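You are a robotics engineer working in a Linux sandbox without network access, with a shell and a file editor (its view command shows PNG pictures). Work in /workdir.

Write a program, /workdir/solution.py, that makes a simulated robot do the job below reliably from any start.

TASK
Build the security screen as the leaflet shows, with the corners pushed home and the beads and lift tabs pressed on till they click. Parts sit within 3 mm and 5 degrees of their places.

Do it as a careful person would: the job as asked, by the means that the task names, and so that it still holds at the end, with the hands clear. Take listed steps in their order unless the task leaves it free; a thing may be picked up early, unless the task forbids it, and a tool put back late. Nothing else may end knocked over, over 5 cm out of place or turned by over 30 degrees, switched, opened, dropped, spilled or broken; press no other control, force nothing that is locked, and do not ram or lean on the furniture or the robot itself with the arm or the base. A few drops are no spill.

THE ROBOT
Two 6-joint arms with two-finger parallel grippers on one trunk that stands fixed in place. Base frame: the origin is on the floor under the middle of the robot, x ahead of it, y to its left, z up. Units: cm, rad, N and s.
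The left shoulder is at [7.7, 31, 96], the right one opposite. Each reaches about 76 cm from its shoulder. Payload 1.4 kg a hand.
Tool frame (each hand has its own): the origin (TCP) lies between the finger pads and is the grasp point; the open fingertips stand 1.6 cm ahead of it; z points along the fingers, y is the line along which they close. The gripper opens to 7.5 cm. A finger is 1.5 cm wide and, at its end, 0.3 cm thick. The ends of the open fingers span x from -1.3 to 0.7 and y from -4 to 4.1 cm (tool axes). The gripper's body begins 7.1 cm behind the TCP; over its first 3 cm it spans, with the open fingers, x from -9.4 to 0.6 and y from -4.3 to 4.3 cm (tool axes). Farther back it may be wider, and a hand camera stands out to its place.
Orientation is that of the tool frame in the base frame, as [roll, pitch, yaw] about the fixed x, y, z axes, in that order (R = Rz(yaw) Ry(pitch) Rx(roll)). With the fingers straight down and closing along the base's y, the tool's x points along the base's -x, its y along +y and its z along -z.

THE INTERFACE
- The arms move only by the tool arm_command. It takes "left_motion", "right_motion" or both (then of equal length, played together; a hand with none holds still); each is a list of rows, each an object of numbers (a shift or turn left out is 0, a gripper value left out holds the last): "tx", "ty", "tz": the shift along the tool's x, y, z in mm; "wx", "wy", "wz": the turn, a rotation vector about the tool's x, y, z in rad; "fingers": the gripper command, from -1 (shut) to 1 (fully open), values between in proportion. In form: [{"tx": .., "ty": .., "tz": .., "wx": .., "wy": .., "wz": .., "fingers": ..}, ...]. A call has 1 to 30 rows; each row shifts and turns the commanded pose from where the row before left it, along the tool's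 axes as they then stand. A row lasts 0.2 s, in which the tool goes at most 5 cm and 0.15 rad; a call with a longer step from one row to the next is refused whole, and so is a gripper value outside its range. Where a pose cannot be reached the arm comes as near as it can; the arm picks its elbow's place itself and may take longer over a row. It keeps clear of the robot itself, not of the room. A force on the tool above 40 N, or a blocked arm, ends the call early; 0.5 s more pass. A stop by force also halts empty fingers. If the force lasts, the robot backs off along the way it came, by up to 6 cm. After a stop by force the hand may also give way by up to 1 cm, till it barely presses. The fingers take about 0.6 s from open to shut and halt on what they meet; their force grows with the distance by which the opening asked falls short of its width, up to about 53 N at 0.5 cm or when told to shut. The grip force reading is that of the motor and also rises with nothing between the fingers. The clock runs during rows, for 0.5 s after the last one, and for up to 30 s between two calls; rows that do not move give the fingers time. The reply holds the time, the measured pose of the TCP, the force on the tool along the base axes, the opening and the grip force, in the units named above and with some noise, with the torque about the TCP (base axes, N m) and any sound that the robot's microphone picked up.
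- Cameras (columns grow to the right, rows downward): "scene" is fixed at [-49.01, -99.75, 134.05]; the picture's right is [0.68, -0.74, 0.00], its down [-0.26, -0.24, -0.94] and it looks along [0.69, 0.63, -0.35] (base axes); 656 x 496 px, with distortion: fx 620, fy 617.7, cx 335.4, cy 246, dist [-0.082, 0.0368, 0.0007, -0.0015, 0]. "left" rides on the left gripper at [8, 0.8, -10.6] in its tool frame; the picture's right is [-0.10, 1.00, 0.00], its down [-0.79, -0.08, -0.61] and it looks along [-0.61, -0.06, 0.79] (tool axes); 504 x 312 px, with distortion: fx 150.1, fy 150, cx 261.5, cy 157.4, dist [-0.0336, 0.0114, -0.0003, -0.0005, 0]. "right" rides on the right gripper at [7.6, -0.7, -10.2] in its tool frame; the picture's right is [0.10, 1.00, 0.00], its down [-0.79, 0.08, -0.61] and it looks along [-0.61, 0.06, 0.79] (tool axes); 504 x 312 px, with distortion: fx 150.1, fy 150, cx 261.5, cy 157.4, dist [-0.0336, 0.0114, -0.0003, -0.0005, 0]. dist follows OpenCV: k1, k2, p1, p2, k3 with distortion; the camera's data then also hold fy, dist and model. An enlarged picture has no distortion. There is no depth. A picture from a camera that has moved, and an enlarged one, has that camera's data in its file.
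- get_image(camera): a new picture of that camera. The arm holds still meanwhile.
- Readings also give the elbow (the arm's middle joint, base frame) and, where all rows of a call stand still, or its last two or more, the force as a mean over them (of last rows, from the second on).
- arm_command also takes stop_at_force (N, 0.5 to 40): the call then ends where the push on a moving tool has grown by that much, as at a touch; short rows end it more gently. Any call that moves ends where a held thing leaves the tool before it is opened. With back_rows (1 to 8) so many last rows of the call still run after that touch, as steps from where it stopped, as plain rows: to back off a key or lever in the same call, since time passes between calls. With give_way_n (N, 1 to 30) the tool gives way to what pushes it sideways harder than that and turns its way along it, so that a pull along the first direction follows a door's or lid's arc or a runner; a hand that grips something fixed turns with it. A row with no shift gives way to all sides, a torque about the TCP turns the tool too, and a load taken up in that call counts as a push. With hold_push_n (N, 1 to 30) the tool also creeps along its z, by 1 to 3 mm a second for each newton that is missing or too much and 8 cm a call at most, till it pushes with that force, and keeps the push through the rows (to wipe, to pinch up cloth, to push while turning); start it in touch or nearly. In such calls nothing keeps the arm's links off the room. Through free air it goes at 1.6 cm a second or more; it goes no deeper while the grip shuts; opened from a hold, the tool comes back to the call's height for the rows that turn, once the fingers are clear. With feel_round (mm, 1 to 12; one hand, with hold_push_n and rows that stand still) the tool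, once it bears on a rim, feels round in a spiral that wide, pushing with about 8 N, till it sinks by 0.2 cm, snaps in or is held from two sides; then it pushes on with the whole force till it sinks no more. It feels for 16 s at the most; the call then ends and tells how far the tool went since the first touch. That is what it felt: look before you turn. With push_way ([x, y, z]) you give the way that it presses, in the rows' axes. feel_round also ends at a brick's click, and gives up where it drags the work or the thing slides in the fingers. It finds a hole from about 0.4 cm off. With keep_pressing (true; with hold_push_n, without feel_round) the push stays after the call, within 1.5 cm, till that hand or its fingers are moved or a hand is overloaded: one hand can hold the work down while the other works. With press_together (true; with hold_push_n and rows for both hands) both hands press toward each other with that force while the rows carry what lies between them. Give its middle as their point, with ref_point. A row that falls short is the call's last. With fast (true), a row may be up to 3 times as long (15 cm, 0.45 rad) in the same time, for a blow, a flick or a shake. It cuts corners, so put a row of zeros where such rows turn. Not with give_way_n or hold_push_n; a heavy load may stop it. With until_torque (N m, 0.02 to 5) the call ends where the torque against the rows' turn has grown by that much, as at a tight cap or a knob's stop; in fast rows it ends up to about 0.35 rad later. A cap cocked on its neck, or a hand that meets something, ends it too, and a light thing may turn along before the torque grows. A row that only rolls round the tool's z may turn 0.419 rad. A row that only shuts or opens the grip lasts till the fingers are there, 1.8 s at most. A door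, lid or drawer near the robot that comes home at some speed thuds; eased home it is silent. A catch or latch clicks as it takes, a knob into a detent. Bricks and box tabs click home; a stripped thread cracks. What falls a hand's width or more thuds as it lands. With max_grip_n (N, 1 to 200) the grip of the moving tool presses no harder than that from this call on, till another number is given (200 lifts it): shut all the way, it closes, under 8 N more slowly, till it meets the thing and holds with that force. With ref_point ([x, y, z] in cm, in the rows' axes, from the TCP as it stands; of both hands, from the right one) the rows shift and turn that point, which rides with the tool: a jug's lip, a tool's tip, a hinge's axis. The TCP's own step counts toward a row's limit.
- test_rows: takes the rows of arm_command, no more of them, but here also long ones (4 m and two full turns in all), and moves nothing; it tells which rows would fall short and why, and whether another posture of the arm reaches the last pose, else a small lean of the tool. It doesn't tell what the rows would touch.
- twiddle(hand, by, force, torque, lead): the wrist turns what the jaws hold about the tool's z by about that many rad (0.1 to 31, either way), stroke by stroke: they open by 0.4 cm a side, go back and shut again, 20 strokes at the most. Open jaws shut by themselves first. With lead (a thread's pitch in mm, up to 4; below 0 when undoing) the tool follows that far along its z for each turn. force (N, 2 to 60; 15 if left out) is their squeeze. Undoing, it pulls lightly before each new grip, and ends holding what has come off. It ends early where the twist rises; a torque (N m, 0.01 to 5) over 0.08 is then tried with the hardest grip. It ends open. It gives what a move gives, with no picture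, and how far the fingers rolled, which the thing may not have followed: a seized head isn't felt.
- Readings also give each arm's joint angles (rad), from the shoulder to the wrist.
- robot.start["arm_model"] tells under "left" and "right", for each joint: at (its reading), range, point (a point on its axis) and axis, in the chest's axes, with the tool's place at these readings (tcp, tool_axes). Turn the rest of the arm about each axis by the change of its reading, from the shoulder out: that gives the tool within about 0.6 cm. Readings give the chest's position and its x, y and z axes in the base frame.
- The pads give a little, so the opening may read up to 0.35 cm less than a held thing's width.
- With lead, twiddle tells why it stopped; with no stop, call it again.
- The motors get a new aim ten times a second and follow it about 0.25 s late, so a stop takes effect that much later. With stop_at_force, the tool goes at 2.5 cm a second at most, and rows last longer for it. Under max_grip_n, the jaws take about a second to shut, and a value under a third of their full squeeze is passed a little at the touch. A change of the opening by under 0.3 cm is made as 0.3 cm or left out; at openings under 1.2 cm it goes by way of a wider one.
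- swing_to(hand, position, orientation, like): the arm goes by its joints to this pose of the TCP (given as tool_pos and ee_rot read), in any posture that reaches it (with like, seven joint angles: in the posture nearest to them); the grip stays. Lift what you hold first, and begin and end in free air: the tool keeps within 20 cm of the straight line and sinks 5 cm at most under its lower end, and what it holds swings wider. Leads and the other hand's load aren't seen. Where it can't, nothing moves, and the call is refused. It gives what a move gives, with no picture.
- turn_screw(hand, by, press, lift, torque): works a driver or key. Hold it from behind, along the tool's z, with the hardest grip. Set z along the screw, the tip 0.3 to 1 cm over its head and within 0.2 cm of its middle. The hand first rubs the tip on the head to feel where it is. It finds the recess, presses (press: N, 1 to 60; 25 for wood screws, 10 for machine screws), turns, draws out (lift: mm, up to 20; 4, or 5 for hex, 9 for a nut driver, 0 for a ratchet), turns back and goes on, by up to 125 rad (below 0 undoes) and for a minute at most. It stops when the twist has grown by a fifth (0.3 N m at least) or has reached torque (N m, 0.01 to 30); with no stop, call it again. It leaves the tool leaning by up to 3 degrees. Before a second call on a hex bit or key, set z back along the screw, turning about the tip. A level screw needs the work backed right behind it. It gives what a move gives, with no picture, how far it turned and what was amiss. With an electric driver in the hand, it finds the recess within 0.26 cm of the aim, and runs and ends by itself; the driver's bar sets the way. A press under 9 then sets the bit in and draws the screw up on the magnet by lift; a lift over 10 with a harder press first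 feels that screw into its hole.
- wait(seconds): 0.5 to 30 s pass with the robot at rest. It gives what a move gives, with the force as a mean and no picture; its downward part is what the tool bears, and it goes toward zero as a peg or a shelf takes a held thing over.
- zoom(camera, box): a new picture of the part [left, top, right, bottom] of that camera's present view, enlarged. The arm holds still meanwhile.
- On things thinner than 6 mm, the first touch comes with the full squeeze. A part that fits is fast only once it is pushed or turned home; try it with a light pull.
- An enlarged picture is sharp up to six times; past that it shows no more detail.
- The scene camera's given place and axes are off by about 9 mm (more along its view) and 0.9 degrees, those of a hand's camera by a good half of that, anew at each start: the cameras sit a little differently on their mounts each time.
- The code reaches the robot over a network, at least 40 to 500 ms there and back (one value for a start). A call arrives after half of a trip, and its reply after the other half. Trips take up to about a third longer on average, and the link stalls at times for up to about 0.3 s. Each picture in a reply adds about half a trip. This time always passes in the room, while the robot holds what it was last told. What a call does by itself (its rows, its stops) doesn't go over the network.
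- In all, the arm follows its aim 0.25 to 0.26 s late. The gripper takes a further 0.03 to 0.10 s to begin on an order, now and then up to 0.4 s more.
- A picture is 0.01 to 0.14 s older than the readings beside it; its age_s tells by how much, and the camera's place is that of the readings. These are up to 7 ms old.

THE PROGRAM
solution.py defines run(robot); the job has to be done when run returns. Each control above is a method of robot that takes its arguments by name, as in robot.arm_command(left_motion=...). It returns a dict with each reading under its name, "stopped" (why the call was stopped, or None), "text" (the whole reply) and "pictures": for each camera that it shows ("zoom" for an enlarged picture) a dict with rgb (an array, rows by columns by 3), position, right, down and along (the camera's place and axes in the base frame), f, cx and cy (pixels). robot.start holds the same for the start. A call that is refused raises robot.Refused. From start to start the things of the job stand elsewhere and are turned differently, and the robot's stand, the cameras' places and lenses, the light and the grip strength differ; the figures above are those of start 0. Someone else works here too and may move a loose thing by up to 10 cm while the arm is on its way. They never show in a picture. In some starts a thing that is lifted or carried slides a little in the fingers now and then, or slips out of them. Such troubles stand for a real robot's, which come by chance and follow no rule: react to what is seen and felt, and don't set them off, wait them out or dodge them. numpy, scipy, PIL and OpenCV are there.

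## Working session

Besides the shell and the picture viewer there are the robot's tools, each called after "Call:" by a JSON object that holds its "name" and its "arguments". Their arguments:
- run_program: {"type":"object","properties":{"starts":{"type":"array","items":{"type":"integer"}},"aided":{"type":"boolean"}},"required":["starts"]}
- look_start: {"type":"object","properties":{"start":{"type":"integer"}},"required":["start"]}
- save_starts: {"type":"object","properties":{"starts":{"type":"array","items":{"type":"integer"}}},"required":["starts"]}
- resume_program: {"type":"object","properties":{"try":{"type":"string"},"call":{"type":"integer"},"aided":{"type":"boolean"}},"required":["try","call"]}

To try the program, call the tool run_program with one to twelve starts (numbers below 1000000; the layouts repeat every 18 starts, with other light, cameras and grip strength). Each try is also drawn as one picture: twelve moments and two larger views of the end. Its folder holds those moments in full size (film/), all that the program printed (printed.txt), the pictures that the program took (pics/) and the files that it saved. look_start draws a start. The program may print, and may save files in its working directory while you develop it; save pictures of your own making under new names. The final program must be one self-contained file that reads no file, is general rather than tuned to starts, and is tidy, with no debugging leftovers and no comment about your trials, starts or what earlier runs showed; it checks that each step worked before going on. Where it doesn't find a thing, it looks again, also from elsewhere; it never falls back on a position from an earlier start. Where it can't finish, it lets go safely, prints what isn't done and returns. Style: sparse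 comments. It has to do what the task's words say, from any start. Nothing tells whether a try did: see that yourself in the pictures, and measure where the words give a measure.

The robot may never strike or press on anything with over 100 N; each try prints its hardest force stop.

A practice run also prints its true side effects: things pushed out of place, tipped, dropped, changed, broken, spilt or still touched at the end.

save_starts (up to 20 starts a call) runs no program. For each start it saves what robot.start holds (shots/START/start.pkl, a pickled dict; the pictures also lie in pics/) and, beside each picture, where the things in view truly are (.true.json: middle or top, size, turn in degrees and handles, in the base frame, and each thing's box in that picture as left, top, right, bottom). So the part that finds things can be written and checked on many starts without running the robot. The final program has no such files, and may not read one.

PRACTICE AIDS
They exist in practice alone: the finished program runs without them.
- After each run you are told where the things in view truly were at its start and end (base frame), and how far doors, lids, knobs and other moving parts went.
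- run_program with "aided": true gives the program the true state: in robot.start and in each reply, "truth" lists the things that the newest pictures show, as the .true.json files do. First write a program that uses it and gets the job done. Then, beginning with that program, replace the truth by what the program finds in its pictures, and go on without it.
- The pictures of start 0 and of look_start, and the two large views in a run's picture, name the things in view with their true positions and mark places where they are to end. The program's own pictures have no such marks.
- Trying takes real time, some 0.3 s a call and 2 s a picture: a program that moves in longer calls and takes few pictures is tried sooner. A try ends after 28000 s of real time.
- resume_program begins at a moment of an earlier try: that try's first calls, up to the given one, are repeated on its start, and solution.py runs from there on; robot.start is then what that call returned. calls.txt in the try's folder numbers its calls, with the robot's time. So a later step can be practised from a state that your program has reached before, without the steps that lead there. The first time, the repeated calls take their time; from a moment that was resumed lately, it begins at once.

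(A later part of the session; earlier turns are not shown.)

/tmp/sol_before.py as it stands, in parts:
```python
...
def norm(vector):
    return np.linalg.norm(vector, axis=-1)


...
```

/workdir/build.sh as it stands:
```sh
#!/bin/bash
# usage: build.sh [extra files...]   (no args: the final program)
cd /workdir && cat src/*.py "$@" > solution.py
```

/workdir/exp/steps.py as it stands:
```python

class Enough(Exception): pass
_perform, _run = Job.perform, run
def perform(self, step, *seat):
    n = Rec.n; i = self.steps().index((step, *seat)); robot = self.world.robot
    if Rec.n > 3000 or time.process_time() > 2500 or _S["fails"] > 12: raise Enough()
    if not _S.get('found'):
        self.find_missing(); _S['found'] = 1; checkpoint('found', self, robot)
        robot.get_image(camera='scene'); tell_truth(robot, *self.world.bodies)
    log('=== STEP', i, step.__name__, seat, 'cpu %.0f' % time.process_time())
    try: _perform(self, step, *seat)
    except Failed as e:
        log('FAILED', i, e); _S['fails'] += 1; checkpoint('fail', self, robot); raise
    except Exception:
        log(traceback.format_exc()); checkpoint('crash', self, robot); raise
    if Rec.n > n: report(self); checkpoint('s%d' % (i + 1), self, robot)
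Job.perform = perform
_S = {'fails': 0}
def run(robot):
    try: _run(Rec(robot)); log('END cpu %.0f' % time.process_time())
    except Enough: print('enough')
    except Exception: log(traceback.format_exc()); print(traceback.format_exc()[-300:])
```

Call:
{"name": "run_program", "arguments": {"starts": [126,127,128,129,130,131,132,133,134,135,136,137]}}

```text
start 126: the program ran to its end; ended at 2188 s after 2143 calls; force stops 0; side effects: none; picture: runs/037_start126/film.png
truly, at the start (base frame, cm): studded bottom rail middle [43.1, -3.0, 74.9], turned -90.0 degrees; plain top rail middle [53.7, 8.9, 74.7], turned 91.0 degrees; security mesh panel middle [59.6, -38.8, 82.9], turned -17.0 degrees; short screen rail middle [69.7, 14.1, 74.7], turned -81.0 degrees; short screen rail middle [55.4, 44.1, 74.7], turned -68.0 degrees; screen corner stake middle [44.3, 14.5, 74.7], turned 142.0 degrees; screen corner stake middle [31.9, 27.1, 74.7], turned 50.0 degrees; screen corner stake middle [43.5, 41.0, 74.7], turned 157.0 degrees; screen corner stake middle [42.1, 24.3, 74.7], turned -104.0 degrees; short clamping bead middle [62.4, -2.4, 74.6], turned 60.0 degrees; short clamping bead middle [46.5, -20.5, 74.6], turned -13.0 degrees; long clamping bead middle [38.7, -36.0, 74.6], turned -86.0 degrees; long clamping bead middle [56.6, -50.5, 74.6], turned 21.0 degrees; lift tab middle [50.0, -14.1, 74.8], turned 25.0 degrees; lift tab middle [56.1, -29.1, 74.8], turned 51.0 degrees; slotted mesh stand middle [59.6, -39.0, 75.6], turned -107.0 degrees
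truly, at the end (base frame, cm): studded bottom rail middle [32.1, 25.2, 74.9], turned -90.0 degrees; plain top rail middle [49.9, 25.1, 74.7], turned 90.0 degrees; security mesh panel middle [40.9, 25.2, 74.4], turned 90.0 degrees; short screen rail middle [41.0, 12.7, 74.7], turned 0.0 degrees; short screen rail middle [41.1, 37.5, 74.7], turned 180.0 degrees; screen corner stake middle [33.1, 13.8, 74.7], turned 0.0 degrees; screen corner stake middle [48.8, 13.8, 74.7], turned 90.0 degrees; screen corner stake middle [33.3, 36.4, 74.7], turned -90.0 degrees; screen corner stake middle [48.9, 36.4, 74.7], turned 180.0 degrees; short clamping bead middle [41.1, 36.5, 75.1], turned 0.0 degrees; short clamping bead middle [41.0, 13.7, 75.1], turned 0.0 degrees; long clamping bead middle [33.1, 25.2, 75.1], turned -91.0 degrees; long clamping bead middle [48.9, 25.1, 75.1], turned 90.0 degrees; lift tab middle [31.5, 31.2, 76.4], turned -91.0 degrees; lift tab middle [31.5, 19.2, 76.4], turned 90.0 degrees
Taking stock, since the short rail could not be gripped where it lay.
Taking stock, since the short rail could not be gripped where it lay.
The screen is built.

start 127: the program ran to its end; ended at 1576 s after 1693 calls; force stops 0; side effects: none; picture: runs/037_start127/film.png
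truly, at the start (base frame, cm): studded bottom rail middle [46.0, 5.9, 74.9], turned -83.0 degrees; plain top rail middle [62.2, 21.9, 74.7], turned 55.0 degrees; security mesh panel middle [49.6, -32.4, 82.9], turned 1.0 degrees; short screen rail middle [61.1, 37.7, 74.7], turned 12.0 degrees; short screen rail middle [52.9, 49.5, 74.7], turned 33.0 degrees; screen corner stake middle [46.8, 28.0, 74.7], turned -35.0 degrees; screen corner stake middle [33.0, 23.2, 74.7], turned 20.0 degrees; screen corner stake middle [46.0, 37.5, 74.7], turned -87.0 degrees; screen corner stake middle [37.8, 40.1, 74.7], turned -89.0 degrees; short clamping bead middle [52.9, -9.7, 74.6], turned 85.0 degrees; short clamping bead middle [66.5, -8.1, 74.6], turned 116.0 degrees; long clamping bead middle [63.9, -22.9, 74.6], turned -177.0 degrees; long clamping bead middle [44.7, -46.8, 74.6], turned 11.0 degrees; lift tab middle [33.7, 2.1, 74.8], turned -152.0 degrees; lift tab middle [43.2, -21.2, 74.8], turned -179.0 degrees; slotted mesh stand middle [49.6, -32.7, 75.6], turned -89.0 degrees
truly, at the end (base frame, cm): studded bottom rail middle [33.1, 36.1, 74.9], turned -83.0 degrees; plain top rail middle [50.8, 38.2, 74.7], turned 96.0 degrees; security mesh panel middle [42.0, 37.3, 74.4], turned 97.0 degrees; short screen rail middle [43.4, 24.8, 74.7], turned 7.0 degrees; short screen rail middle [40.5, 49.4, 74.7], turned -173.0 degrees; screen corner stake middle [35.5, 25.0, 74.7], turned 7.0 degrees; screen corner stake middle [51.0, 26.9, 74.7], turned 97.0 degrees; screen corner stake middle [32.9, 47.4, 74.7], turned -84.0 degrees; screen corner stake middle [48.4, 49.3, 74.7], turned -173.0 degrees; short clamping bead middle [40.6, 48.5, 75.1], turned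 -173.0 degrees; short clamping bead middle [43.3, 25.8, 75.1], turned -173.0 degrees; long clamping bead middle [34.1, 36.2, 75.1], turned -83.0 degrees; long clamping bead middle [49.8, 38.1, 75.1], turned 96.0 degrees; lift tab middle [31.8, 42.0, 76.4], turned -84.0 degrees; lift tab middle [33.2, 30.1, 76.4], turned 98.0 degrees
Taking stock, since the short bead could not be gripped where it lay.
The screen is built.

start 128: the program ran to its end; ended at 1606 s after 1479 calls; force stops 0; side effects: none; picture: runs/037_start128/film.png
truly, at the start (base frame, cm): studded bottom rail middle [40.6, 3.9, 74.9], turned -93.0 degrees; plain top rail middle [46.5, 14.6, 74.7], turned -86.0 degrees; security mesh panel middle [42.9, -38.7, 82.9], turned -1.0 degrees; short screen rail middle [63.3, 25.3, 74.7], turned 153.0 degrees; short screen rail middle [56.8, 8.2, 74.7], turned -75.0 degrees; screen corner stake middle [27.6, 2.0, 74.7], turned 25.0 degrees; screen corner stake middle [38.2, 28.9, 74.7], turned -174.0 degrees; screen corner stake middle [67.8, 35.7, 74.7], turned 166.0 degrees; screen corner stake middle [53.7, 44.3, 74.7], turned -127.0 degrees; short clamping bead middle [54.8, -2.6, 74.6], turned 176.0 degrees; short clamping bead middle [51.4, -21.0, 74.6], turned 9.0 degrees; long clamping bead middle [56.9, -32.4, 74.6], turned -2.0 degrees; long clamping bead middle [39.1, -12.2, 74.6], turned 170.0 degrees; lift tab middle [30.1, -18.6, 74.8], turned 44.0 degrees; lift tab middle [53.0, -13.5, 74.8], turned -47.0 degrees; slotted mesh stand middle [42.9, -39.0, 75.6], turned -91.0 degrees
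truly, at the end (base frame, cm): studded bottom rail middle [30.3, 30.6, 74.9], turned -90.0 degrees; plain top rail middle [48.1, 30.5, 74.7], turned 90.0 degrees; security mesh panel middle [39.2, 30.5, 74.4], turned 90.0 degrees; short screen rail middle [39.2, 43.0, 74.7], turned 180.0 degrees; short screen rail middle [39.2, 18.1, 74.7], turned 0.0 degrees; screen corner stake middle [31.4, 19.2, 74.7], turned 0.0 degrees; screen corner stake middle [47.0, 41.8, 74.7], turned 179.0 degrees; screen corner stake middle [47.0, 19.2, 74.7], turned 90.0 degrees; screen corner stake middle [31.4, 41.9, 74.7], turned -90.0 degrees; short clamping bead middle [39.2, 42.0, 75.1], turned 180.0 degrees; short clamping bead middle [39.2, 19.1, 75.1], turned 0.0 degrees; long clamping bead middle [31.3, 30.6, 75.1], turned 90.0 degrees; long clamping bead middle [47.1, 30.5, 75.0], turned -90.0 degrees; lift tab middle [29.7, 24.6, 76.4], turned 90.0 degrees; lift tab middle [29.7, 36.6, 76.4], turned -90.0 degrees; slotted mesh stand middle [42.9, -38.8, 75.6], turned -92.0 degrees
The screen is built.

start 129: the program ran to its end; ended at 2201 s after 1665 calls; force stops 0; side effects: none; picture: runs/037_start129/film.png
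truly, at the start (base frame, cm): studded bottom rail middle [52.6, 13.7, 74.9], turned -152.0 degrees; plain top rail middle [28.6, 5.3, 74.7], turned -81.0 degrees; security mesh panel middle [52.2, -36.4, 82.9], turned 3.0 degrees; short screen rail middle [39.2, 32.3, 74.7], turned -129.0 degrees; short screen rail middle [44.2, 57.1, 74.7], turned -3.0 degrees; screen corner stake middle [44.7, 45.6, 74.7], turned -115.0 degrees; screen corner stake middle [59.3, 25.7, 74.7], turned -123.0 degrees; screen corner stake middle [35.8, 48.7, 74.7], turned -28.0 degrees; screen corner stake middle [68.8, 32.0, 74.7], turned 56.0 degrees; short clamping bead middle [57.0, -1.7, 74.6], turned 143.0 degrees; short clamping bead middle [54.8, -15.9, 74.6], turned -177.0 degrees; long clamping bead middle [47.5, -12.0, 74.6], turned 176.0 degrees; long clamping bead middle [42.3, -23.9, 74.6], turned 17.0 degrees; lift tab middle [24.9, -16.3, 74.8], turned -128.0 degrees; lift tab middle [40.7, -5.1, 74.8], turned -14.0 degrees; slotted mesh stand middle [52.2, -36.6, 75.6], turned -87.0 degrees
truly, at the end (base frame, cm): studded bottom rail middle [31.6, 35.8, 74.9], turned -84.0 degrees; plain top rail middle [49.3, 37.7, 74.7], turned 96.0 degrees; security mesh panel middle [40.6, 36.8, 74.4], turned 96.0 degrees; short screen rail middle [41.8, 24.4, 74.7], turned 6.0 degrees; short screen rail middle [39.1, 49.1, 74.7], turned -174.0 degrees; screen corner stake middle [31.5, 47.2, 74.7], turned -84.0 degrees; screen corner stake middle [33.9, 24.7, 74.7], turned 6.0 degrees; screen corner stake middle [47.1, 48.8, 74.7], turned -174.0 degrees; screen corner stake middle [49.4, 26.3, 74.7], turned 96.0 degrees; short clamping bead middle [39.2, 48.1, 75.1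], turned -174.0 degrees; short clamping bead middle [41.7, 25.4, 75.1], turned -174.0 degrees; long clamping bead middle [32.6, 35.9, 75.1], turned -84.0 degrees; long clamping bead middle [48.3, 37.6, 75.1], turned 96.0 degrees; lift tab middle [31.6, 29.8, 76.4], turned 97.0 degrees; lift tab middle [30.4, 41.7, 76.4], turned -84.0 degrees
The screen is built.

start 130: the program ran to its end; ended at 4178 s after 4167 calls; force stops 1, the hardest at 40 N; side effects: none; picture: runs/037_start130/film.png
truly, at the start (base frame, cm): studded bottom rail middle [57.4, 5.3, 74.9], turned -80.0 degrees; plain top rail middle [42.3, 12.0, 74.7], turned 95.0 degrees; security mesh panel middle [45.6, -35.8, 82.9], turned -9.0 degrees; short screen rail middle [32.7, 13.4, 74.7], turned -120.0 degrees; short screen rail middle [65.2, 26.5, 74.7], turned -15.0 degrees; screen corner stake middle [28.3, 29.3, 74.7], turned -77.0 degrees; screen corner stake middle [63.7, 38.2, 74.7], turned -67.0 degrees; screen corner stake middle [40.3, 40.8, 74.7], turned -11.0 degrees; screen corner stake middle [48.5, 53.7, 74.7], turned 74.0 degrees; short clamping bead middle [57.0, -17.7, 74.6], turned -4.0 degrees; short clamping bead middle [33.7, -13.2, 74.6], turned 27.0 degrees; long clamping bead middle [42.9, -27.2, 74.6], turned -5.0 degrees; long clamping bead middle [26.6, -36.9, 74.6], turned 89.0 degrees; lift tab middle [30.5, -35.6, 74.8], turned 92.0 degrees; lift tab middle [45.1, -5.9, 74.8], turned -119.0 degrees; slotted mesh stand middle [45.6, -36.0, 75.6], turned -99.0 degrees
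truly, at the end (base frame, cm): studded bottom rail middle [27.8, 30.8, 74.9], turned -88.0 degrees; plain top rail middle [45.6, 31.4, 74.7], turned 92.0 degrees; security mesh panel middle [36.8, 31.2, 74.4], turned 92.0 degrees; short screen rail middle [37.1, 18.7, 74.7], turned 2.0 degrees; short screen rail middle [36.3, 43.5, 74.7], turned -178.0 degrees; screen corner stake middle [44.9, 20.1, 74.7], turned 92.0 degrees; screen corner stake middle [44.2, 42.7, 74.7], turned -178.0 degrees; screen corner stake middle [28.5, 42.1, 74.7], turned -88.0 degrees; screen corner stake middle [29.3, 19.5, 74.7], turned 2.0 degrees; short clamping bead middle [37.1, 19.7, 75.0], turned 2.0 degrees; short clamping bead middle [36.4, 42.5, 75.1], turned -178.0 degrees; long clamping bead middle [28.8, 30.8, 75.1], turned -88.0 degrees; long clamping bead middle [44.6, 31.4, 75.1], turned 92.0 degrees; lift tab middle [27.4, 24.7, 76.4], turned 94.0 degrees; lift tab middle [27.0, 36.7, 76.4], turned -88.0 degrees; slotted mesh stand middle [45.6, -36.0, 75.6], turned -99.0 degrees
Taking stock, since the corner is not where it was.
Taking stock, since the fingers missed the short rail.
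Taking stock, since the top bead lay on its side.
Taking stock, since the left arm was stopped.
Taking stock, since the left arm was stopped.
Taking stock, since the top bead lay on its side.
Taking stock, since the left arm was stopped.
Taking stock, since the top bead lay on its side.
The screen is built.

start 131: the program ran to its end; ended at 2055 s after 1869 calls; force stops 0; side effects: none; picture: runs/037_start131/film.png
truly, at the start (base frame, cm): studded bottom rail middle [49.3, 20.8, 74.9], turned -149.0 degrees; plain top rail middle [43.3, 35.1, 74.7], turned 1.0 degrees; security mesh panel middle [39.3, -30.1, 82.9], turned 13.0 degrees; short screen rail middle [55.9, 46.4, 74.7], turned 32.0 degrees; short screen rail middle [29.2, 23.3, 74.7], turned 93.0 degrees; screen corner stake middle [27.0, 42.1, 74.7], turned 157.0 degrees; screen corner stake middle [50.3, 62.3, 74.7], turned -31.0 degrees; screen corner stake middle [32.4, 58.7, 74.7], turned -128.0 degrees; screen corner stake middle [37.6, 46.7, 74.7], turned -137.0 degrees; short clamping bead middle [47.6, 3.3, 74.6], turned 132.0 degrees; short clamping bead middle [26.0, -6.4, 74.6], turned -92.0 degrees; long clamping bead middle [63.3, -15.8, 74.6], turned 3.0 degrees; long clamping bead middle [39.9, -13.0, 74.6], turned 19.0 degrees; lift tab middle [32.8, -4.8, 74.8], turned -115.0 degrees; lift tab middle [28.2, 7.4, 74.8], turned 110.0 degrees; slotted mesh stand middle [39.4, -30.3, 75.6], turned -77.0 degrees
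truly, at the end (base frame, cm): studded bottom rail middle [32.1, 40.6, 74.9], turned -78.0 degrees; plain top rail middle [49.5, 44.3, 74.7], turned 102.0 degrees; security mesh panel middle [40.7, 42.3, 74.4], turned 102.0 degrees; short screen rail middle [38.2, 54.6, 74.7], turned -168.0 degrees; short screen rail middle [43.4, 30.3, 74.7], turned 12.0 degrees; screen corner stake middle [46.1, 55.2, 74.7], turned -168.0 degrees; screen corner stake middle [35.6, 29.7, 74.7], turned 12.0 degrees; screen corner stake middle [30.8, 51.9, 74.7], turned -77.0 degrees; screen corner stake middle [50.8, 33.0, 74.7], turned 102.0 degrees; short clamping bead middle [38.4, 53.6, 75.1], turned -168.0 degrees; short clamping bead middle [43.2, 31.3, 75.1], turned 12.0 degrees; long clamping bead middle [33.1, 40.8, 75.1], turned 102.0 degrees; long clamping bead middle [48.5, 44.1, 75.1], turned -78.0 degrees; lift tab middle [32.8, 34.6, 76.4], turned -77.0 degrees; lift tab middle [30.3, 46.3, 76.4], turned 102.0 degrees; slotted mesh stand middle [39.3, -30.2, 75.6], turned -77.0 degrees
The screen is built.

start 132: the program ran to its end; ended at 2310 s after 2020 calls; force stops 0; side effects: none; picture: runs/037_start132/film.png
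truly, at the start (base frame, cm): studded bottom rail middle [54.5, -22.0, 74.9], turned 178.0 degrees; plain top rail middle [62.2, -7.1, 74.7], turned -77.0 degrees; security mesh panel middle [56.6, -49.3, 82.9], turned 12.0 degrees; short screen rail middle [63.0, 33.1, 74.7], turned -17.0 degrees; short screen rail middle [59.1, 17.5, 74.7], turned -133.0 degrees; screen corner stake middle [48.0, -12.5, 74.7], turned -15.0 degrees; screen corner stake middle [28.3, 15.5, 74.7], turned 116.0 degrees; screen corner stake middle [43.0, -1.9, 74.7], turned -142.0 degrees; screen corner stake middle [40.6, 11.2, 74.7], turned 175.0 degrees; short clamping bead middle [48.1, -28.5, 74.6], turned 4.0 degrees; short clamping bead middle [30.8, -28.2, 74.6], turned -129.0 degrees; long clamping bead middle [53.3, -33.9, 74.6], turned -2.0 degrees; long clamping bead middle [57.4, -41.2, 74.6], turned -9.0 degrees; lift tab middle [34.8, 5.3, 74.8], turned -88.0 degrees; lift tab middle [37.5, -44.5, 74.8], turned 43.0 degrees; slotted mesh stand middle [56.7, -49.5, 75.6], turned -78.0 degrees
truly, at the end (base frame, cm): studded bottom rail middle [30.6, 21.0, 74.9], turned -93.0 degrees; plain top rail middle [48.5, 20.1, 74.7], turned 87.0 degrees; security mesh panel middle [39.7, 20.6, 74.4], turned 87.0 degrees; short screen rail middle [39.0, 8.1, 74.7], turned -3.0 degrees; short screen rail middle [40.2, 32.9, 74.7], turned 177.0 degrees; screen corner stake middle [46.8, 8.8, 74.7], turned 87.0 degrees; screen corner stake middle [47.9, 31.5, 74.7], turned 177.0 degrees; screen corner stake middle [31.2, 9.6, 74.7], turned -3.0 degrees; screen corner stake middle [32.3, 32.2, 74.7], turned -93.0 degrees; short clamping bead middle [39.0, 9.1, 75.1], turned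 177.0 degrees; short clamping bead middle [40.2, 31.9, 75.1], turned 177.0 degrees; long clamping bead middle [31.6, 21.0, 75.1], turned -93.0 degrees; long clamping bead middle [47.5, 20.2, 75.1], turned -93.0 degrees; lift tab middle [30.4, 27.0, 76.4], turned -93.0 degrees; lift tab middle [29.7, 15.1, 76.4], turned -93.0 degrees
Taking stock, since the top rail could not be gripped where it lay.
Taking stock, since the left arm was stopped.
Taking stock, since a tab does not stand up.
Taking stock, since the fingers missed the tab.
Taking stock, since the fingers met something at the tab.
Taking stock, since the fingers met something at the tab.
The screen is built.

start 133: the program ran to its end; ended at 1787 s after 1946 calls; force stops 0; side effects: none; picture: runs/037_start133/film.png
truly, at the start (base frame, cm): studded bottom rail middle [66.3, 10.6, 74.9], turned 80.0 degrees; plain top rail middle [49.6, 34.8, 74.7], turned -123.0 degrees; security mesh panel middle [53.0, -39.9, 82.9], turned -3.0 degrees; short screen rail middle [34.3, 19.9, 74.7], turned 94.0 degrees; short screen rail middle [67.9, 32.9, 74.7], turned -97.0 degrees; screen corner stake middle [33.8, 3.4, 74.7], turned -115.0 degrees; screen corner stake middle [50.5, 50.7, 74.7], turned 138.0 degrees; screen corner stake middle [52.1, 11.4, 74.7], turned -162.0 degrees; screen corner stake middle [34.5, 38.5, 74.7], turned 132.0 degrees; short clamping bead middle [52.3, 1.1, 74.6], turned -148.0 degrees; short clamping bead middle [33.5, -22.7, 74.6], turned 84.0 degrees; long clamping bead middle [56.1, -10.5, 74.6], turned 160.0 degrees; long clamping bead middle [54.0, -33.1, 74.6], turned 4.0 degrees; lift tab middle [64.2, -27.6, 74.8], turned 137.0 degrees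; lift tab middle [52.8, -49.4, 74.8], turned -153.0 degrees; slotted mesh stand middle [53.0, -40.1, 75.6], turned -93.0 degrees
truly, at the end (base frame, cm): studded bottom rail middle [33.1, 31.3, 74.9], turned -89.0 degrees; plain top rail middle [50.9, 31.7, 74.7], turned 91.0 degrees; security mesh panel middle [42.1, 31.6, 74.4], turned 91.0 degrees; short screen rail middle [41.7, 43.9, 74.7], turned -179.0 degrees; short screen rail middle [42.3, 19.1, 74.7], turned 2.0 degrees; screen corner stake middle [49.5, 43.0, 74.7], turned -178.0 degrees; screen corner stake middle [33.9, 42.7, 74.7], turned -89.0 degrees; screen corner stake middle [34.5, 20.0, 74.7], turned 1.0 degrees; screen corner stake middle [50.1, 20.4, 74.7], turned 92.0 degrees; short clamping bead middle [41.7, 42.9, 75.1], turned -178.0 degrees; short clamping bead middle [42.3, 20.1, 75.1], turned -178.0 degrees; long clamping bead middle [34.1, 31.4, 75.1], turned -89.0 degrees; long clamping bead middle [49.9, 31.7, 75.1], turned 91.0 degrees; lift tab middle [32.4, 37.3, 76.4], turned -90.0 degrees; lift tab middle [32.6, 25.3, 76.4], turned -87.0 degrees
Taking stock, since the studded rail could not be gripped where it lay.
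Taking stock, since the studded rail could not be gripped where it lay.
Taking stock, since the short rail could not be gripped where it lay.
Taking stock, since the short rail could not be gripped where it lay.
Taking stock, since the left arm was stopped.
The screen is built.

start 134: the program ran to its end; ended at 2132 s after 1904 calls; force stops 0; side effects: none; picture: runs/037_start134/film.png
truly, at the start (base frame, cm): studded bottom rail middle [35.8, -1.2, 74.9], turned 93.0 degrees; plain top rail middle [63.0, -13.7, 74.7], turned -71.0 degrees; security mesh panel middle [50.3, -47.8, 82.9], turned -2.0 degrees; short screen rail middle [63.3, 16.2, 74.7], turned 107.0 degrees; short screen rail middle [42.6, 38.9, 74.7], turned 108.0 degrees; screen corner stake middle [45.3, 9.8, 74.7], turned 47.0 degrees; screen corner stake middle [52.4, -8.8, 74.7], turned 61.0 degrees; screen corner stake middle [53.6, 38.8, 74.7], turned -96.0 degrees; screen corner stake middle [37.8, 19.8, 74.7], turned 102.0 degrees; short clamping bead middle [38.6, -26.6, 74.6], turned -22.0 degrees; short clamping bead middle [56.7, -33.2, 74.6], turned 13.0 degrees; long clamping bead middle [45.4, -60.9, 74.6], turned -145.0 degrees; long clamping bead middle [58.5, -39.3, 74.6], turned -1.0 degrees; lift tab middle [33.0, -18.0, 74.8], turned 10.0 degrees; lift tab middle [44.3, -34.1, 74.8], turned -56.0 degrees; slotted mesh stand middle [50.2, -48.0, 75.6], turned -92.0 degrees
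truly, at the end (base frame, cm): studded bottom rail middle [32.4, 21.9, 74.9], turned -87.0 degrees; plain top rail middle [50.2, 22.6, 74.7], turned 92.0 degrees; security mesh panel middle [41.4, 22.3, 74.4], turned 92.0 degrees; short screen rail middle [41.9, 9.9, 74.7], turned 2.0 degrees; short screen rail middle [40.8, 34.6, 74.7], turned -178.0 degrees; screen corner stake middle [34.0, 10.6, 74.7], turned 2.0 degrees; screen corner stake middle [49.6, 11.2, 74.7], turned 92.0 degrees; screen corner stake middle [33.0, 33.3, 74.7], turned -88.0 degrees; screen corner stake middle [48.7, 33.8, 74.7], turned -178.0 degrees; short clamping bead middle [40.8, 33.6, 75.1], turned -178.0 degrees; short clamping bead middle [41.8, 10.9, 75.1], turned -178.0 degrees; long clamping bead middle [33.4, 21.9, 75.1], turned -88.0 degrees; long clamping bead middle [49.2, 22.5, 75.1], turned 92.0 degrees; lift tab middle [31.6, 27.8, 76.4], turned 92.0 degrees; lift tab middle [32.1, 15.9, 76.4], turned 93.0 degrees; slotted mesh stand middle [50.2, -47.9, 75.6], turned -93.0 degrees
Taking stock, since the top rail could not be gripped where it lay.
The screen is built.

start 135: the program ran to its end; ended at 2459 s after 1748 calls; force stops 0; side effects: none; picture: runs/037_start135/film.png
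truly, at the start (base frame, cm): studded bottom rail middle [47.2, 22.9, 74.9], turned 69.0 degrees; plain top rail middle [61.0, 4.7, 74.7], turned -105.0 degrees; security mesh panel middle [51.5, -31.6, 82.9], turned 25.0 degrees; short screen rail middle [37.6, 57.8, 74.7], turned 89.0 degrees; short screen rail middle [48.5, 51.9, 74.7], turned 129.0 degrees; screen corner stake middle [29.3, 56.2, 74.7], turned -41.0 degrees; screen corner stake middle [66.5, 35.3, 74.7], turned -83.0 degrees; screen corner stake middle [52.5, 38.7, 74.7], turned 68.0 degrees; screen corner stake middle [34.7, 35.0, 74.7], turned -25.0 degrees; short clamping bead middle [44.1, 1.2, 74.6], turned 48.0 degrees; short clamping bead middle [54.3, -13.4, 74.6], turned 10.0 degrees; long clamping bead middle [48.0, -17.5, 74.6], turned 0.0 degrees; long clamping bead middle [49.7, -23.8, 74.6], turned 178.0 degrees; lift tab middle [25.7, -4.4, 74.8], turned 136.0 degrees; lift tab middle [28.7, 13.6, 74.8], turned 138.0 degrees; slotted mesh stand middle [51.6, -31.8, 75.6], turned -65.0 degrees
truly, at the end (base frame, cm): studded bottom rail middle [31.1, 40.0, 74.9], turned -78.0 degrees; plain top rail middle [48.5, 43.7, 74.7], turned 101.0 degrees; security mesh panel middle [39.9, 41.9, 74.4], turned 102.0 degrees; short screen rail middle [42.3, 29.7, 74.7], turned 12.0 degrees; short screen rail middle [37.3, 54.0, 74.7], turned -168.0 degrees; screen corner stake middle [45.2, 54.5, 74.7], turned -168.0 degrees; screen corner stake middle [49.7, 32.4, 74.7], turned 101.0 degrees; screen corner stake middle [29.9, 51.3, 74.7], turned -78.0 degrees; screen corner stake middle [34.4, 29.2, 74.7], turned 11.0 degrees; short clamping bead middle [37.5, 53.0, 75.0], turned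 12.0 degrees; short clamping bead middle [42.1, 30.7, 75.1], turned -168.0 degrees; long clamping bead middle [32.1, 40.2, 75.1], turned 102.0 degrees; long clamping bead middle [47.5, 43.5, 75.1], turned -79.0 degrees; lift tab middle [31.7, 34.0, 76.4], turned 102.0 degrees; lift tab middle [29.3, 45.8, 76.4], turned 101.0 degrees
The screen is built.

start 136: the program ran to its end; ended at 1772 s after 1664 calls; force stops 0; side effects: none; picture: runs/037_start136/film.png
truly, at the start (base frame, cm): studded bottom rail middle [59.7, 2.2, 74.9], turned 176.0 degrees; plain top rail middle [57.3, 18.0, 74.7], turned 31.0 degrees; security mesh panel middle [43.5, -46.8, 82.9], turned 31.0 degrees; short screen rail middle [64.1, 29.2, 74.7], turned -172.0 degrees; short screen rail middle [58.4, 39.6, 74.7], turned -3.0 degrees; screen corner stake middle [32.8, -4.6, 74.7], turned 99.0 degrees; screen corner stake middle [38.3, 19.8, 74.7], turned -105.0 degrees; screen corner stake middle [36.4, 8.8, 74.7], turned 33.0 degrees; screen corner stake middle [36.6, 46.0, 74.7], turned 109.0 degrees; short clamping bead middle [46.5, -27.9, 74.6], turned -180.0 degrees; short clamping bead middle [63.1, -8.9, 74.6], turned -142.0 degrees; long clamping bead middle [69.3, -31.3, 74.6], turned 13.0 degrees; long clamping bead middle [49.3, -37.6, 74.6], turned -4.0 degrees; lift tab middle [32.6, -16.6, 74.8], turned 12.0 degrees; lift tab middle [39.9, -17.3, 74.8], turned -111.0 degrees; slotted mesh stand middle [43.6, -47.0, 75.6], turned -59.0 degrees
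truly, at the end (base frame, cm): studded bottom rail middle [31.8, 25.6, 74.9], turned -89.0 degrees; plain top rail middle [49.7, 25.8, 74.7], turned 91.0 degrees; security mesh panel middle [40.8, 25.8, 74.4], turned 90.0 degrees; short screen rail middle [40.9, 13.3, 74.7], turned 1.0 degrees; short screen rail middle [40.7, 38.2, 74.7], turned -179.0 degrees; screen corner stake middle [48.7, 14.5, 74.7], turned 91.0 degrees; screen corner stake middle [48.5, 37.1, 74.7], turned -179.0 degrees; screen corner stake middle [33.1, 14.3, 74.7], turned 1.0 degrees; screen corner stake middle [32.8, 37.0, 74.7], turned -90.0 degrees; short clamping bead middle [40.9, 14.3, 75.1], turned -180.0 degrees; short clamping bead middle [40.7, 37.2, 75.1], turned -179.0 degrees; long clamping bead middle [32.8, 25.6, 75.1], turned -89.0 degrees; long clamping bead middle [48.7, 25.8, 75.1], turned 90.0 degrees; lift tab middle [31.2, 31.6, 76.4], turned -90.0 degrees; lift tab middle [31.3, 19.6, 76.4], turned 92.0 degrees; slotted mesh stand middle [43.6, -47.0, 75.6], turned -59.0 degrees
The screen is built.

start 137: the program ran to its end; ended at 1642 s after 1641 calls; force stops 0; side effects: none; picture: runs/037_start137/film.png
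truly, at the start (base frame, cm): studded bottom rail middle [44.1, 14.7, 74.9], turned -89.0 degrees; plain top rail middle [57.5, -4.5, 74.7], turned 89.0 degrees; security mesh panel middle [45.3, -37.3, 82.9], turned 2.0 degrees; short screen rail middle [59.8, 33.9, 74.7], turned -14.0 degrees; short screen rail middle [64.2, 47.6, 74.7], turned -40.0 degrees; screen corner stake middle [36.1, 21.8, 74.7], turned 100.0 degrees; screen corner stake middle [33.9, 12.9, 74.7], turned -92.0 degrees; screen corner stake middle [41.8, 35.8, 74.7], turned 137.0 degrees; screen corner stake middle [51.5, 50.3, 74.7], turned 102.0 degrees; short clamping bead middle [44.6, -18.3, 74.6], turned 9.0 degrees; short clamping bead middle [48.9, -48.3, 74.6], turned -177.0 degrees; long clamping bead middle [51.7, -26.3, 74.6], turned 8.0 degrees; long clamping bead middle [47.2, -30.9, 74.6], turned 0.0 degrees; lift tab middle [52.1, 9.7, 74.8], turned 85.0 degrees; lift tab middle [37.5, -12.1, 74.8], turned -126.0 degrees; slotted mesh stand middle [45.3, -37.5, 75.6], turned -88.0 degrees
truly, at the end (base frame, cm): studded bottom rail middle [32.7, 30.9, 74.9], turned -89.0 degrees; plain top rail middle [50.4, 31.3, 74.7], turned 91.0 degrees; security mesh panel middle [41.6, 31.2, 74.4], turned 91.0 degrees; short screen rail middle [41.3, 43.6, 74.7], turned -179.0 degrees; short screen rail middle [41.8, 18.7, 74.7], turned 1.0 degrees; screen corner stake middle [49.6, 19.9, 74.7], turned 91.0 degrees; screen corner stake middle [34.0, 19.6, 74.7], turned 1.0 degrees; screen corner stake middle [33.5, 42.3, 74.7], turned -88.0 degrees; screen corner stake middle [49.1, 42.6, 74.7], turned -179.0 degrees; short clamping bead middle [41.3, 42.6, 75.1], turned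 -179.0 degrees; short clamping bead middle [41.8, 19.7, 75.1], turned 1.0 degrees; long clamping bead middle [33.7, 30.9, 75.1], turned -89.0 degrees; long clamping bead middle [49.4, 31.2, 75.1], turned 92.0 degrees; lift tab middle [31.9, 36.9, 76.4], turned 91.0 degrees; lift tab middle [32.2, 24.9, 76.4], turned 92.0 degrees; slotted mesh stand middle [45.3, -37.4, 75.6], turned -88.0 degrees
Taking stock, since the short bead is not where it was.
The screen is built.
```

```bash
cd /workdir; cp solution.py old/final_037.py; ls runs/037_start130 | head; ls runs/037_start130/film; wc runs/037_start130/calls.txt; head -c 700 runs/037_start130/calls.txt; echo; grep -n -i "stop\|reach\|block" runs/037_start13[023]/calls.txt | cut -c1-330 | head -20
```

```text
calls.txt
film
film.png
pics
printed.txt
solution.py
00_0s.png
01_77s.png
02_201s.png
03_394s.png
04_741s.png
05_1016s.png
06_1537s.png
07_2103s.png
08_2593s.png
09_3028s.png
10_3723s.png
11_4178s.png
 4167 16668 92441 runs/037_start130/calls.txt
1 1.2 s arm_command
2 1.4 s zoom
3 1.6 s zoom
4 2.7 s arm_command
5 2.8 s zoom
6 4.0 s arm_command
7 4.1 s zoom
8 6.7 s arm_command
9 7.8 s wait
10 8.9 s wait
11 10.0 s arm_command
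12 10.1 s zoom
13 10.3 s zoom
14 11.4 s arm_command
15 11.6 s zoom
16 12.7 s arm_command
17 12.8 s zoom
18 18.2 s arm_command
19 19.3 s wait
20 23.4 s arm_command
21 24.5 s wait
22 24.6 s zoom
23 25.1 s zoom
24 26.1 s zoom
25 26.3 s zoom
26 26.7 s zoom
27 26.9 s zoom
28 30.4 s arm_command
29 31.5 s wait
30 31.6 s zoom
31 32.1 s zoom
32 33.2 s zoom
33 33.5 s zoom
34 35.2 s arm_command
35 36.4 s wait
36 36.5 s zoom
37 38.5 s arm_command
38 39.6 s wait
39 39.7 s zoom
40 40.3 s zoom
41 40.9 s zoom
42 44.7 s arm_comman
```

View /workdir/runs/037_start130/film.png

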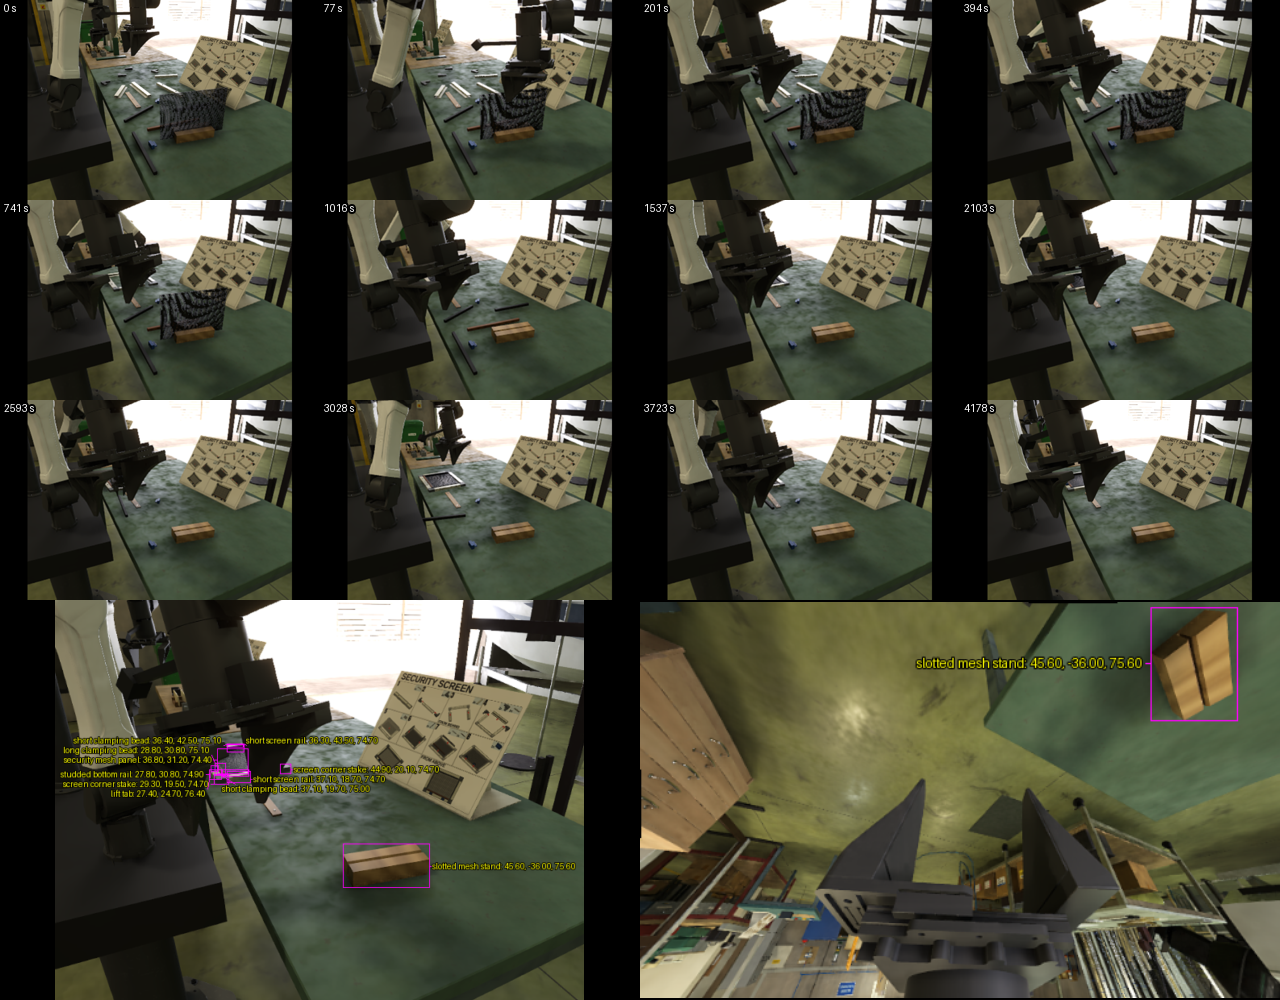

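```bash
cd /workdir; cat > tools/tol.py <<'E'
"reads lines: start, then x y yaw for bottom, top, mesh, 2 short rails, 4 corners, 2 short beads, 2 long beads, 2 tabs"
import sys,numpy as np
W,T=12.4,17.8
for line in sys.stdin:
    v=np.array(line.split(),float); s=int(v[0]); P=v[1:].reshape(-1,3)
    nominal=[[(0,0)],[(0,T)],[(0,T/2)]]+[[(W,T/2),(-W,T/2)]]*2+[[(a*(W-1.1),b) for a in(-1,1) for b in(1.1,T-1.1)]]*4+[[(W-1,T/2),(1-W,T/2)]]*2+[[(0,1),(0,T-1)]]*2+[[(6,-0.6),(-6,-0.6)]]*2
    a=np.radians(P[0,2]); R=np.array([[np.cos(a),-np.sin(a)],[np.sin(a),np.cos(a)]])
    L=(P[:,:2]-P[0,:2])@R
    if L[1,1]<0: L=-L
    N=np.array([min(n,key=lambda q:np.hypot(*(l-q))) for l,n in zip(L,nominal)])
    A,B=L-L.mean(0),N-N.mean(0); t=np.arctan2((A[:,0]*B[:,1]-A[:,1]*B[:,0]).sum(),(A*B).sum())
    e=np.linalg.norm(A@np.array([[np.cos(t),np.sin(t)],[-np.sin(t),np.cos(t)]])-B,axis=1)
    ang=(P[:,2]-P[0,2]+45)%90-45
    print(s,'worst place %.2f cm (part %d), worst turn %.0f deg'%(e.max(),e.argmax(),abs(ang).max()))
E
python3 tools/tol.py <<'E'
126 32.1 25.2 -90 49.9 25.1 90 40.9 25.2 90 41.0 12.7 0 41.1 37.5 180 33.1 13.8 0 48.8 13.8 90 33.3 36.4 -90 48.9 36.4 180 41.1 36.5 0 41.0 13.7 0 33.1 25.2 -91 48.9 25.1 90 31.5 31.2 -91 31.5 19.2 90
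127 33.1 36.1 -83 50.8 38.2 96 42.0 37.3 97 43.4 24.8 7 40.5 49.4 -173 35.5 25.0 7 51.0 26.9 97 32.9 47.4 -84 48.4 49.3 -173 40.6 48.5 -173 43.3 25.8 -173 34.1 36.2 -83 49.8 38.1 96 31.8 42.0 -84 33.2 30.1 98
128 30.3 30.6 -90 48.1 30.5 90 39.2 30.5 90 39.2 43.0 180 39.2 18.1 0 31.4 19.2 0 47.0 41.8 179 47.0 19.2 90 31.4 41.9 -90 39.2 42.0 180 39.2 19.1 0 31.3 30.6 90 47.1 30.5 -90 29.7 24.6 90 29.7 36.6 -90
129 31.6 35.8 -84 49.3 37.7 96 40.6 36.8 96 41.8 24.4 6 39.1 49.1 -174 31.5 47.2 -84 33.9 24.7 6 47.1 48.8 -174 49.4 26.3 96 39.2 48.1 -174 41.7 25.4 -174 32.6 35.9 -84 48.3 37.6 96 31.6 29.8 97 30.4 41.7 -84
130 27.8 30.8 -88 45.6 31.4 92 36.8 31.2 92 37.1 18.7 2 36.3 43.5 -178 44.9 20.1 92 44.2 42.7 -178 28.5 42.1 -88 29.3 19.5 2 37.1 19.7 2 36.4 42.5 -178 28.8 30.8 -88 44.6 31.4 92 27.4 24.7 94 27.0 36.7 -88
131 32.1 40.6 -78 49.5 44.3 102 40.7 42.3 102 38.2 54.6 -168 43.4 30.3 12 46.1 55.2 -168 35.6 29.7 12 30.8 51.9 -77 50.8 33.0 102 38.4 53.6 -168 43.2 31.3 12 33.1 40.8 102 48.5 44.1 -78 32.8 34.6 -77 30.3 46.3 102
132 30.6 21.0 -93 48.5 20.1 87 39.7 20.6 87 39.0 8.1 -3 40.2 32.9 177 46.8 8.8 87 47.9 31.5 177 31.2 9.6 -3 32.3 32.2 -93 39.0 9.1 177 40.2 31.9 177 31.6 21.0 -93 47.5 20.2 -93 30.4 27.0 -93 29.7 15.1 -93
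133 33.1 31.3 -89 50.9 31.7 91 42.1 31.6 91 41.7 43.9 -179 42.3 19.1 2 49.5 43.0 -178 33.9 42.7 -89 34.5 20.0 1 50.1 20.4 92 41.7 42.9 -178 42.3 20.1 -178 34.1 31.4 -89 49.9 31.7 91 32.4 37.3 -90 32.6 25.3 -87
134 32.4 21.9 -87 50.2 22.6 92 41.4 22.3 92 41.9 9.9 2 40.8 34.6 -178 34.0 10.6 2 49.6 11.2 92 33.0 33.3 -88 48.7 33.8 -178 40.8 33.6 -178 41.8 10.9 -178 33.4 21.9 -88 49.2 22.5 92 31.6 27.8 92 32.1 15.9 93
135 31.1 40.0 -78 48.5 43.7 101 39.9 41.9 102 42.3 29.7 12 37.3 54.0 -168 45.2 54.5 -168 49.7 32.4 101 29.9 51.3 -78 34.4 29.2 11 37.5 53.0 12 42.1 30.7 -168 32.1 40.2 102 47.5 43.5 -79 31.7 34.0 102 29.3 45.8 101
136 31.8 25.6 -89 49.7 25.8 91 40.8 25.8 90 40.9 13.3 1 40.7 38.2 -179 48.7 14.5 91 48.5 37.1 -179 33.1 14.3 1 32.8 37.0 -90 40.9 14.3 -180 40.7 37.2 -179 32.8 25.6 -89 48.7 25.8 90 31.2 31.6 -90 31.3 19.6 92
137 32.7 30.9 -89 50.4 31.3 91 41.6 31.2 91 41.3 43.6 -179 41.8 18.7 1 49.6 19.9 91 34.0 19.6 1 33.5 42.3 -88 49.1 42.6 -179 41.3 42.6 -179 41.8 19.7 1 33.7 30.9 -89 49.4 31.2 92 31.9 36.9 91 32.2 24.9 92
E
grep -n "SEATS = " -B8 -A26 src/*.py | cut -d- -f3- | cut -c1-170; ls runs/037_start130/pics | wc -l;  ls runs/037_start130/pics | tail -3
```

```text
126 worst place 0.13 cm (part 2), worst turn 1 deg
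127 worst place 0.15 cm (part 2), worst turn 1 deg
128 worst place 0.06 cm (part 5), worst turn 1 deg
129 worst place 0.14 cm (part 2), worst turn 1 deg
130 worst place 0.13 cm (part 2), worst turn 2 deg
131 worst place 0.17 cm (part 2), worst turn 1 deg
132 worst place 0.14 cm (part 2), worst turn 0 deg
133 worst place 0.12 cm (part 2), worst turn 2 deg
134 worst place 0.11 cm (part 7), worst turn 1 deg
135 worst place 0.11 cm (part 2), worst turn 1 deg
136 worst place 0.09 cm (part 4), worst turn 1 deg
137 worst place 0.10 cm (part 2), worst turn 1 deg


# ---------------------------------------------------------------- the screen

# For each seat, in the leaflet's order: the part, its pose in the screen's axes (x along the studded rail,
# y towards the top rail), and the seat that it hangs on.
Seat = namedtuple("Seat", "part place anchor")
WIDE, TALL = LONG / 2 + SHOULDER, SHORT / 2 + SHOULDER
src/k_build.py:9:SEATS = {
    "bottom rail": Seat("studded rail", flat(0, -TALL, 0), None),
    "bottom left corner": Seat("corner", flat(-WIDE, -TALL, 0), "bottom rail"),
    "bottom right corner": Seat("corner", flat(WIDE, -TALL, PI / 2), "bottom rail"),
    "left rail": Seat("short rail", flat(-WIDE, 0, -PI / 2), "bottom left corner"),
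    "right rail": Seat("short rail", flat(WIDE, 0, PI / 2), "bottom right corner"),
    "top rail": Seat("top rail", flat(0, TALL, PI), "right rail"),
    "top left corner": Seat("corner", flat(-WIDE, TALL, -PI / 2), "top rail"),
    "top right corner": Seat("corner", flat(WIDE, TALL, PI), "top rail"),
    "mesh": Seat("mesh", flat(0, 0, 0, LEDGE), "bottom rail"),
    "left bead": Seat("short bead", flat(1.6 - WIDE, 0, -PI / 2, 0.45), "left rail"),
    "right bead": Seat("short bead", flat(WIDE - 1.6, 0, PI / 2, 0.45), "right rail"),
    "bottom bead": Seat("brown bead", flat(0, 1.6 - TALL, 0, 0.45), "bottom rail"),
    "top bead": Seat("black bead", flat(0, TALL - 1.6, PI, 0.45), "top rail"),
    "left tab": Seat("tab", flat(-STUD, -TALL, 0, HEIGHT), "bottom rail"),
    "right tab": Seat("tab", flat(STUD, -TALL, 0, HEIGHT), "bottom rail"),
}
SIDES = [seat for seat in SEATS if "rail" in seat]
CORNERS = [seat for seat in SEATS if "corner" in seat]
JOINTS = [(corner, rail) for corner in CORNERS for rail in SIDES if rail.split()[0] in corner]
OPPOSITE = dict(zip(SIDES, SIDES[::-1]))
RUN_UP = TANG + 0.8
FINGER_ROOM = TANG + 2.0  # how far back the top lies while its corners are fitted
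TRIM = np.array([1.8, 1.8, 0.6, 0.09, 0.09, 0.05])


def joint_axes(corner, rail):
2990
998_zoom.png
999_zoom.json
999_zoom.png
```

```bash
cd /workdir; ./build.sh harness.py exp/trace.py exp/steps.py; sed -i 's/Rec.n > 3000/Rec.n > 4500/' solution.py; sed -n 30,80p exp/trace.py | cut -c1-200; cat tools/stop.py
```

```text
    before = {b: b.T for b in self.bodies}; T = hand.T
    r = _fit(self, hand, pictures, *a, **k)
    if not a and not k:
        log('   fit', hand.side, between(T, hand.T) * D6, *['%s %s' % (b.name, between(t, b.T) * D6) for b, t in before.items() if norm(between(t, b.T) * [1, 1, 1, 6, 6, 6]) > 0.1])
        if not globals().get('OFFLINE'): snap(self, hand, hand.side[0])
    return r
World.fit = fit
@after(World, 'agreement')
def _(self, r, hand, pictures, bodies, *a, **k):
    if sys._getframe(2).f_code.co_name == 'inspect': log('   agree', bodies[0].name, '%.2f %.0f' % r[:2])
@after(Hand, 'settle')
def _(self, r, T, *a, **k): log('   settle', between(T, self.T) * D6, 'push', self.push)
@after(Hand, 'press')
def _(self, r, T, force, *a, **k):
    L = sys._getframe(2).f_locals
    log('   press %.1f' % norm(force), 'off', between(L.get('T', T), self.T) * D6, 'push', self.push, 'w %.2f' % self.width)
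@after(Hand, 'ramp')
def _(self, r, *a, **k):
    F = sys._getframe(2)
    if F.f_code.co_name == 'slide_on':
        L = F.f_locals
        log('   slide plays', (L['plays'] * [1, 1, 57.3]).ravel(), 'moved %.2f wig %d stride %.2f' % (L['moved'], L['wiggle'], L['stride']), 'err', between(L['aim'], self.T) * D6, 'push', self.push)
def report(b):
    for j in JOINTS:
        if j[0] in b.parts and j[1] in b.parts: log('   joint', j, b.play(*j) * [1, 1, 57.3])
    tell_truth(b.world.robot, *b.parts.values())
@after(Builder, 'view_frame')
def _(self, r, *a): log('   view gaps', np.array([self.play(*j)[0] for j in JOINTS if set(j) <= set(self.parts)]), 'skew %.2f' % self.skew() if set(CORNERS) <= set(self.parts) else '', [self.play(*j)[
@after(Hand, 'bear_down')
def _(self, r, *a): log('   bear', apply(self.T, (0, 0, TIP)), 'push', self.push)
@after(MeshLayer, 'overhang')
def _(self, r, *a): log('   overhang', r * [1, 1, 57.3], np.array(_cov[-8:])); tell_truth(self.world.robot, self.parts['mesh'])
_cov = []
@after(MeshLayer, 'covered')
def _(self, r, *a): _cov.append(r)
@after(MeshLayer, 'rub_in')
def _(self, r, *a): log('   rubbed', apply(self.world.left.T, (0, 0, TIP)), 'push', self.world.left.push)
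@after(MeshLayer, 'first_workable')
def _(self, r, mesh, plans): log('   mesh plan', np.array(r[1] or (0, 0, 0)) * [1, 1, 57.3], 'slope', (r[2] or 0) / DEG, 'cost %.1f' % r[0])
@after(MeshLayer, 'watch_mesh')
def _(self, r, mesh, *a): log('   mesh miss', self.mesh_miss(mesh).ravel(), 'edge z', apply(mesh.T, [(-11.85, -8.35, 0), (-11.85, 8.35, 0), (11.85, 0, 0)])[:, 2]); tell_truth(self.world.robot, mesh)
traced(World, 'forget')
_ident = Finder.identify
def identify(self, hand, picture, options):
    n = len(self.world.bodies); _ident(self, hand, picture, options)
    log('   identify', sorted({o[0] for o in options}), options[0][1][:2, 3], '->', _fmt(self.world.bodies[n:]))
    if not globals().get('OFFLINE'): cv2.imwrite('ov/%04d_id.jpg' % Rec.n, overlay(picture, hand.camera, self.world.bodies, self.world.screens(hand), 1))
Finder.identify = identify
os.makedirs('ov', exist_ok=True)
exec(open('/workdir/dev.py').read())
for run in sys.argv[1:]:
    for n,name,k,r in each(run):
        if r.get('stopped') or 'out of reach' in r.get('text',''):
            s=[x for x in k if 'motion' in x][0][:-7]
            print(run,n,s,len(k[s+'_motion']),r['stopped'],[l for l in r['text'].split('\n') if 'reach' in l or 'sound' in l][:2],r[s+'_tool_pos'],r[s+'_joint angles'],r[s+'_width'])
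```

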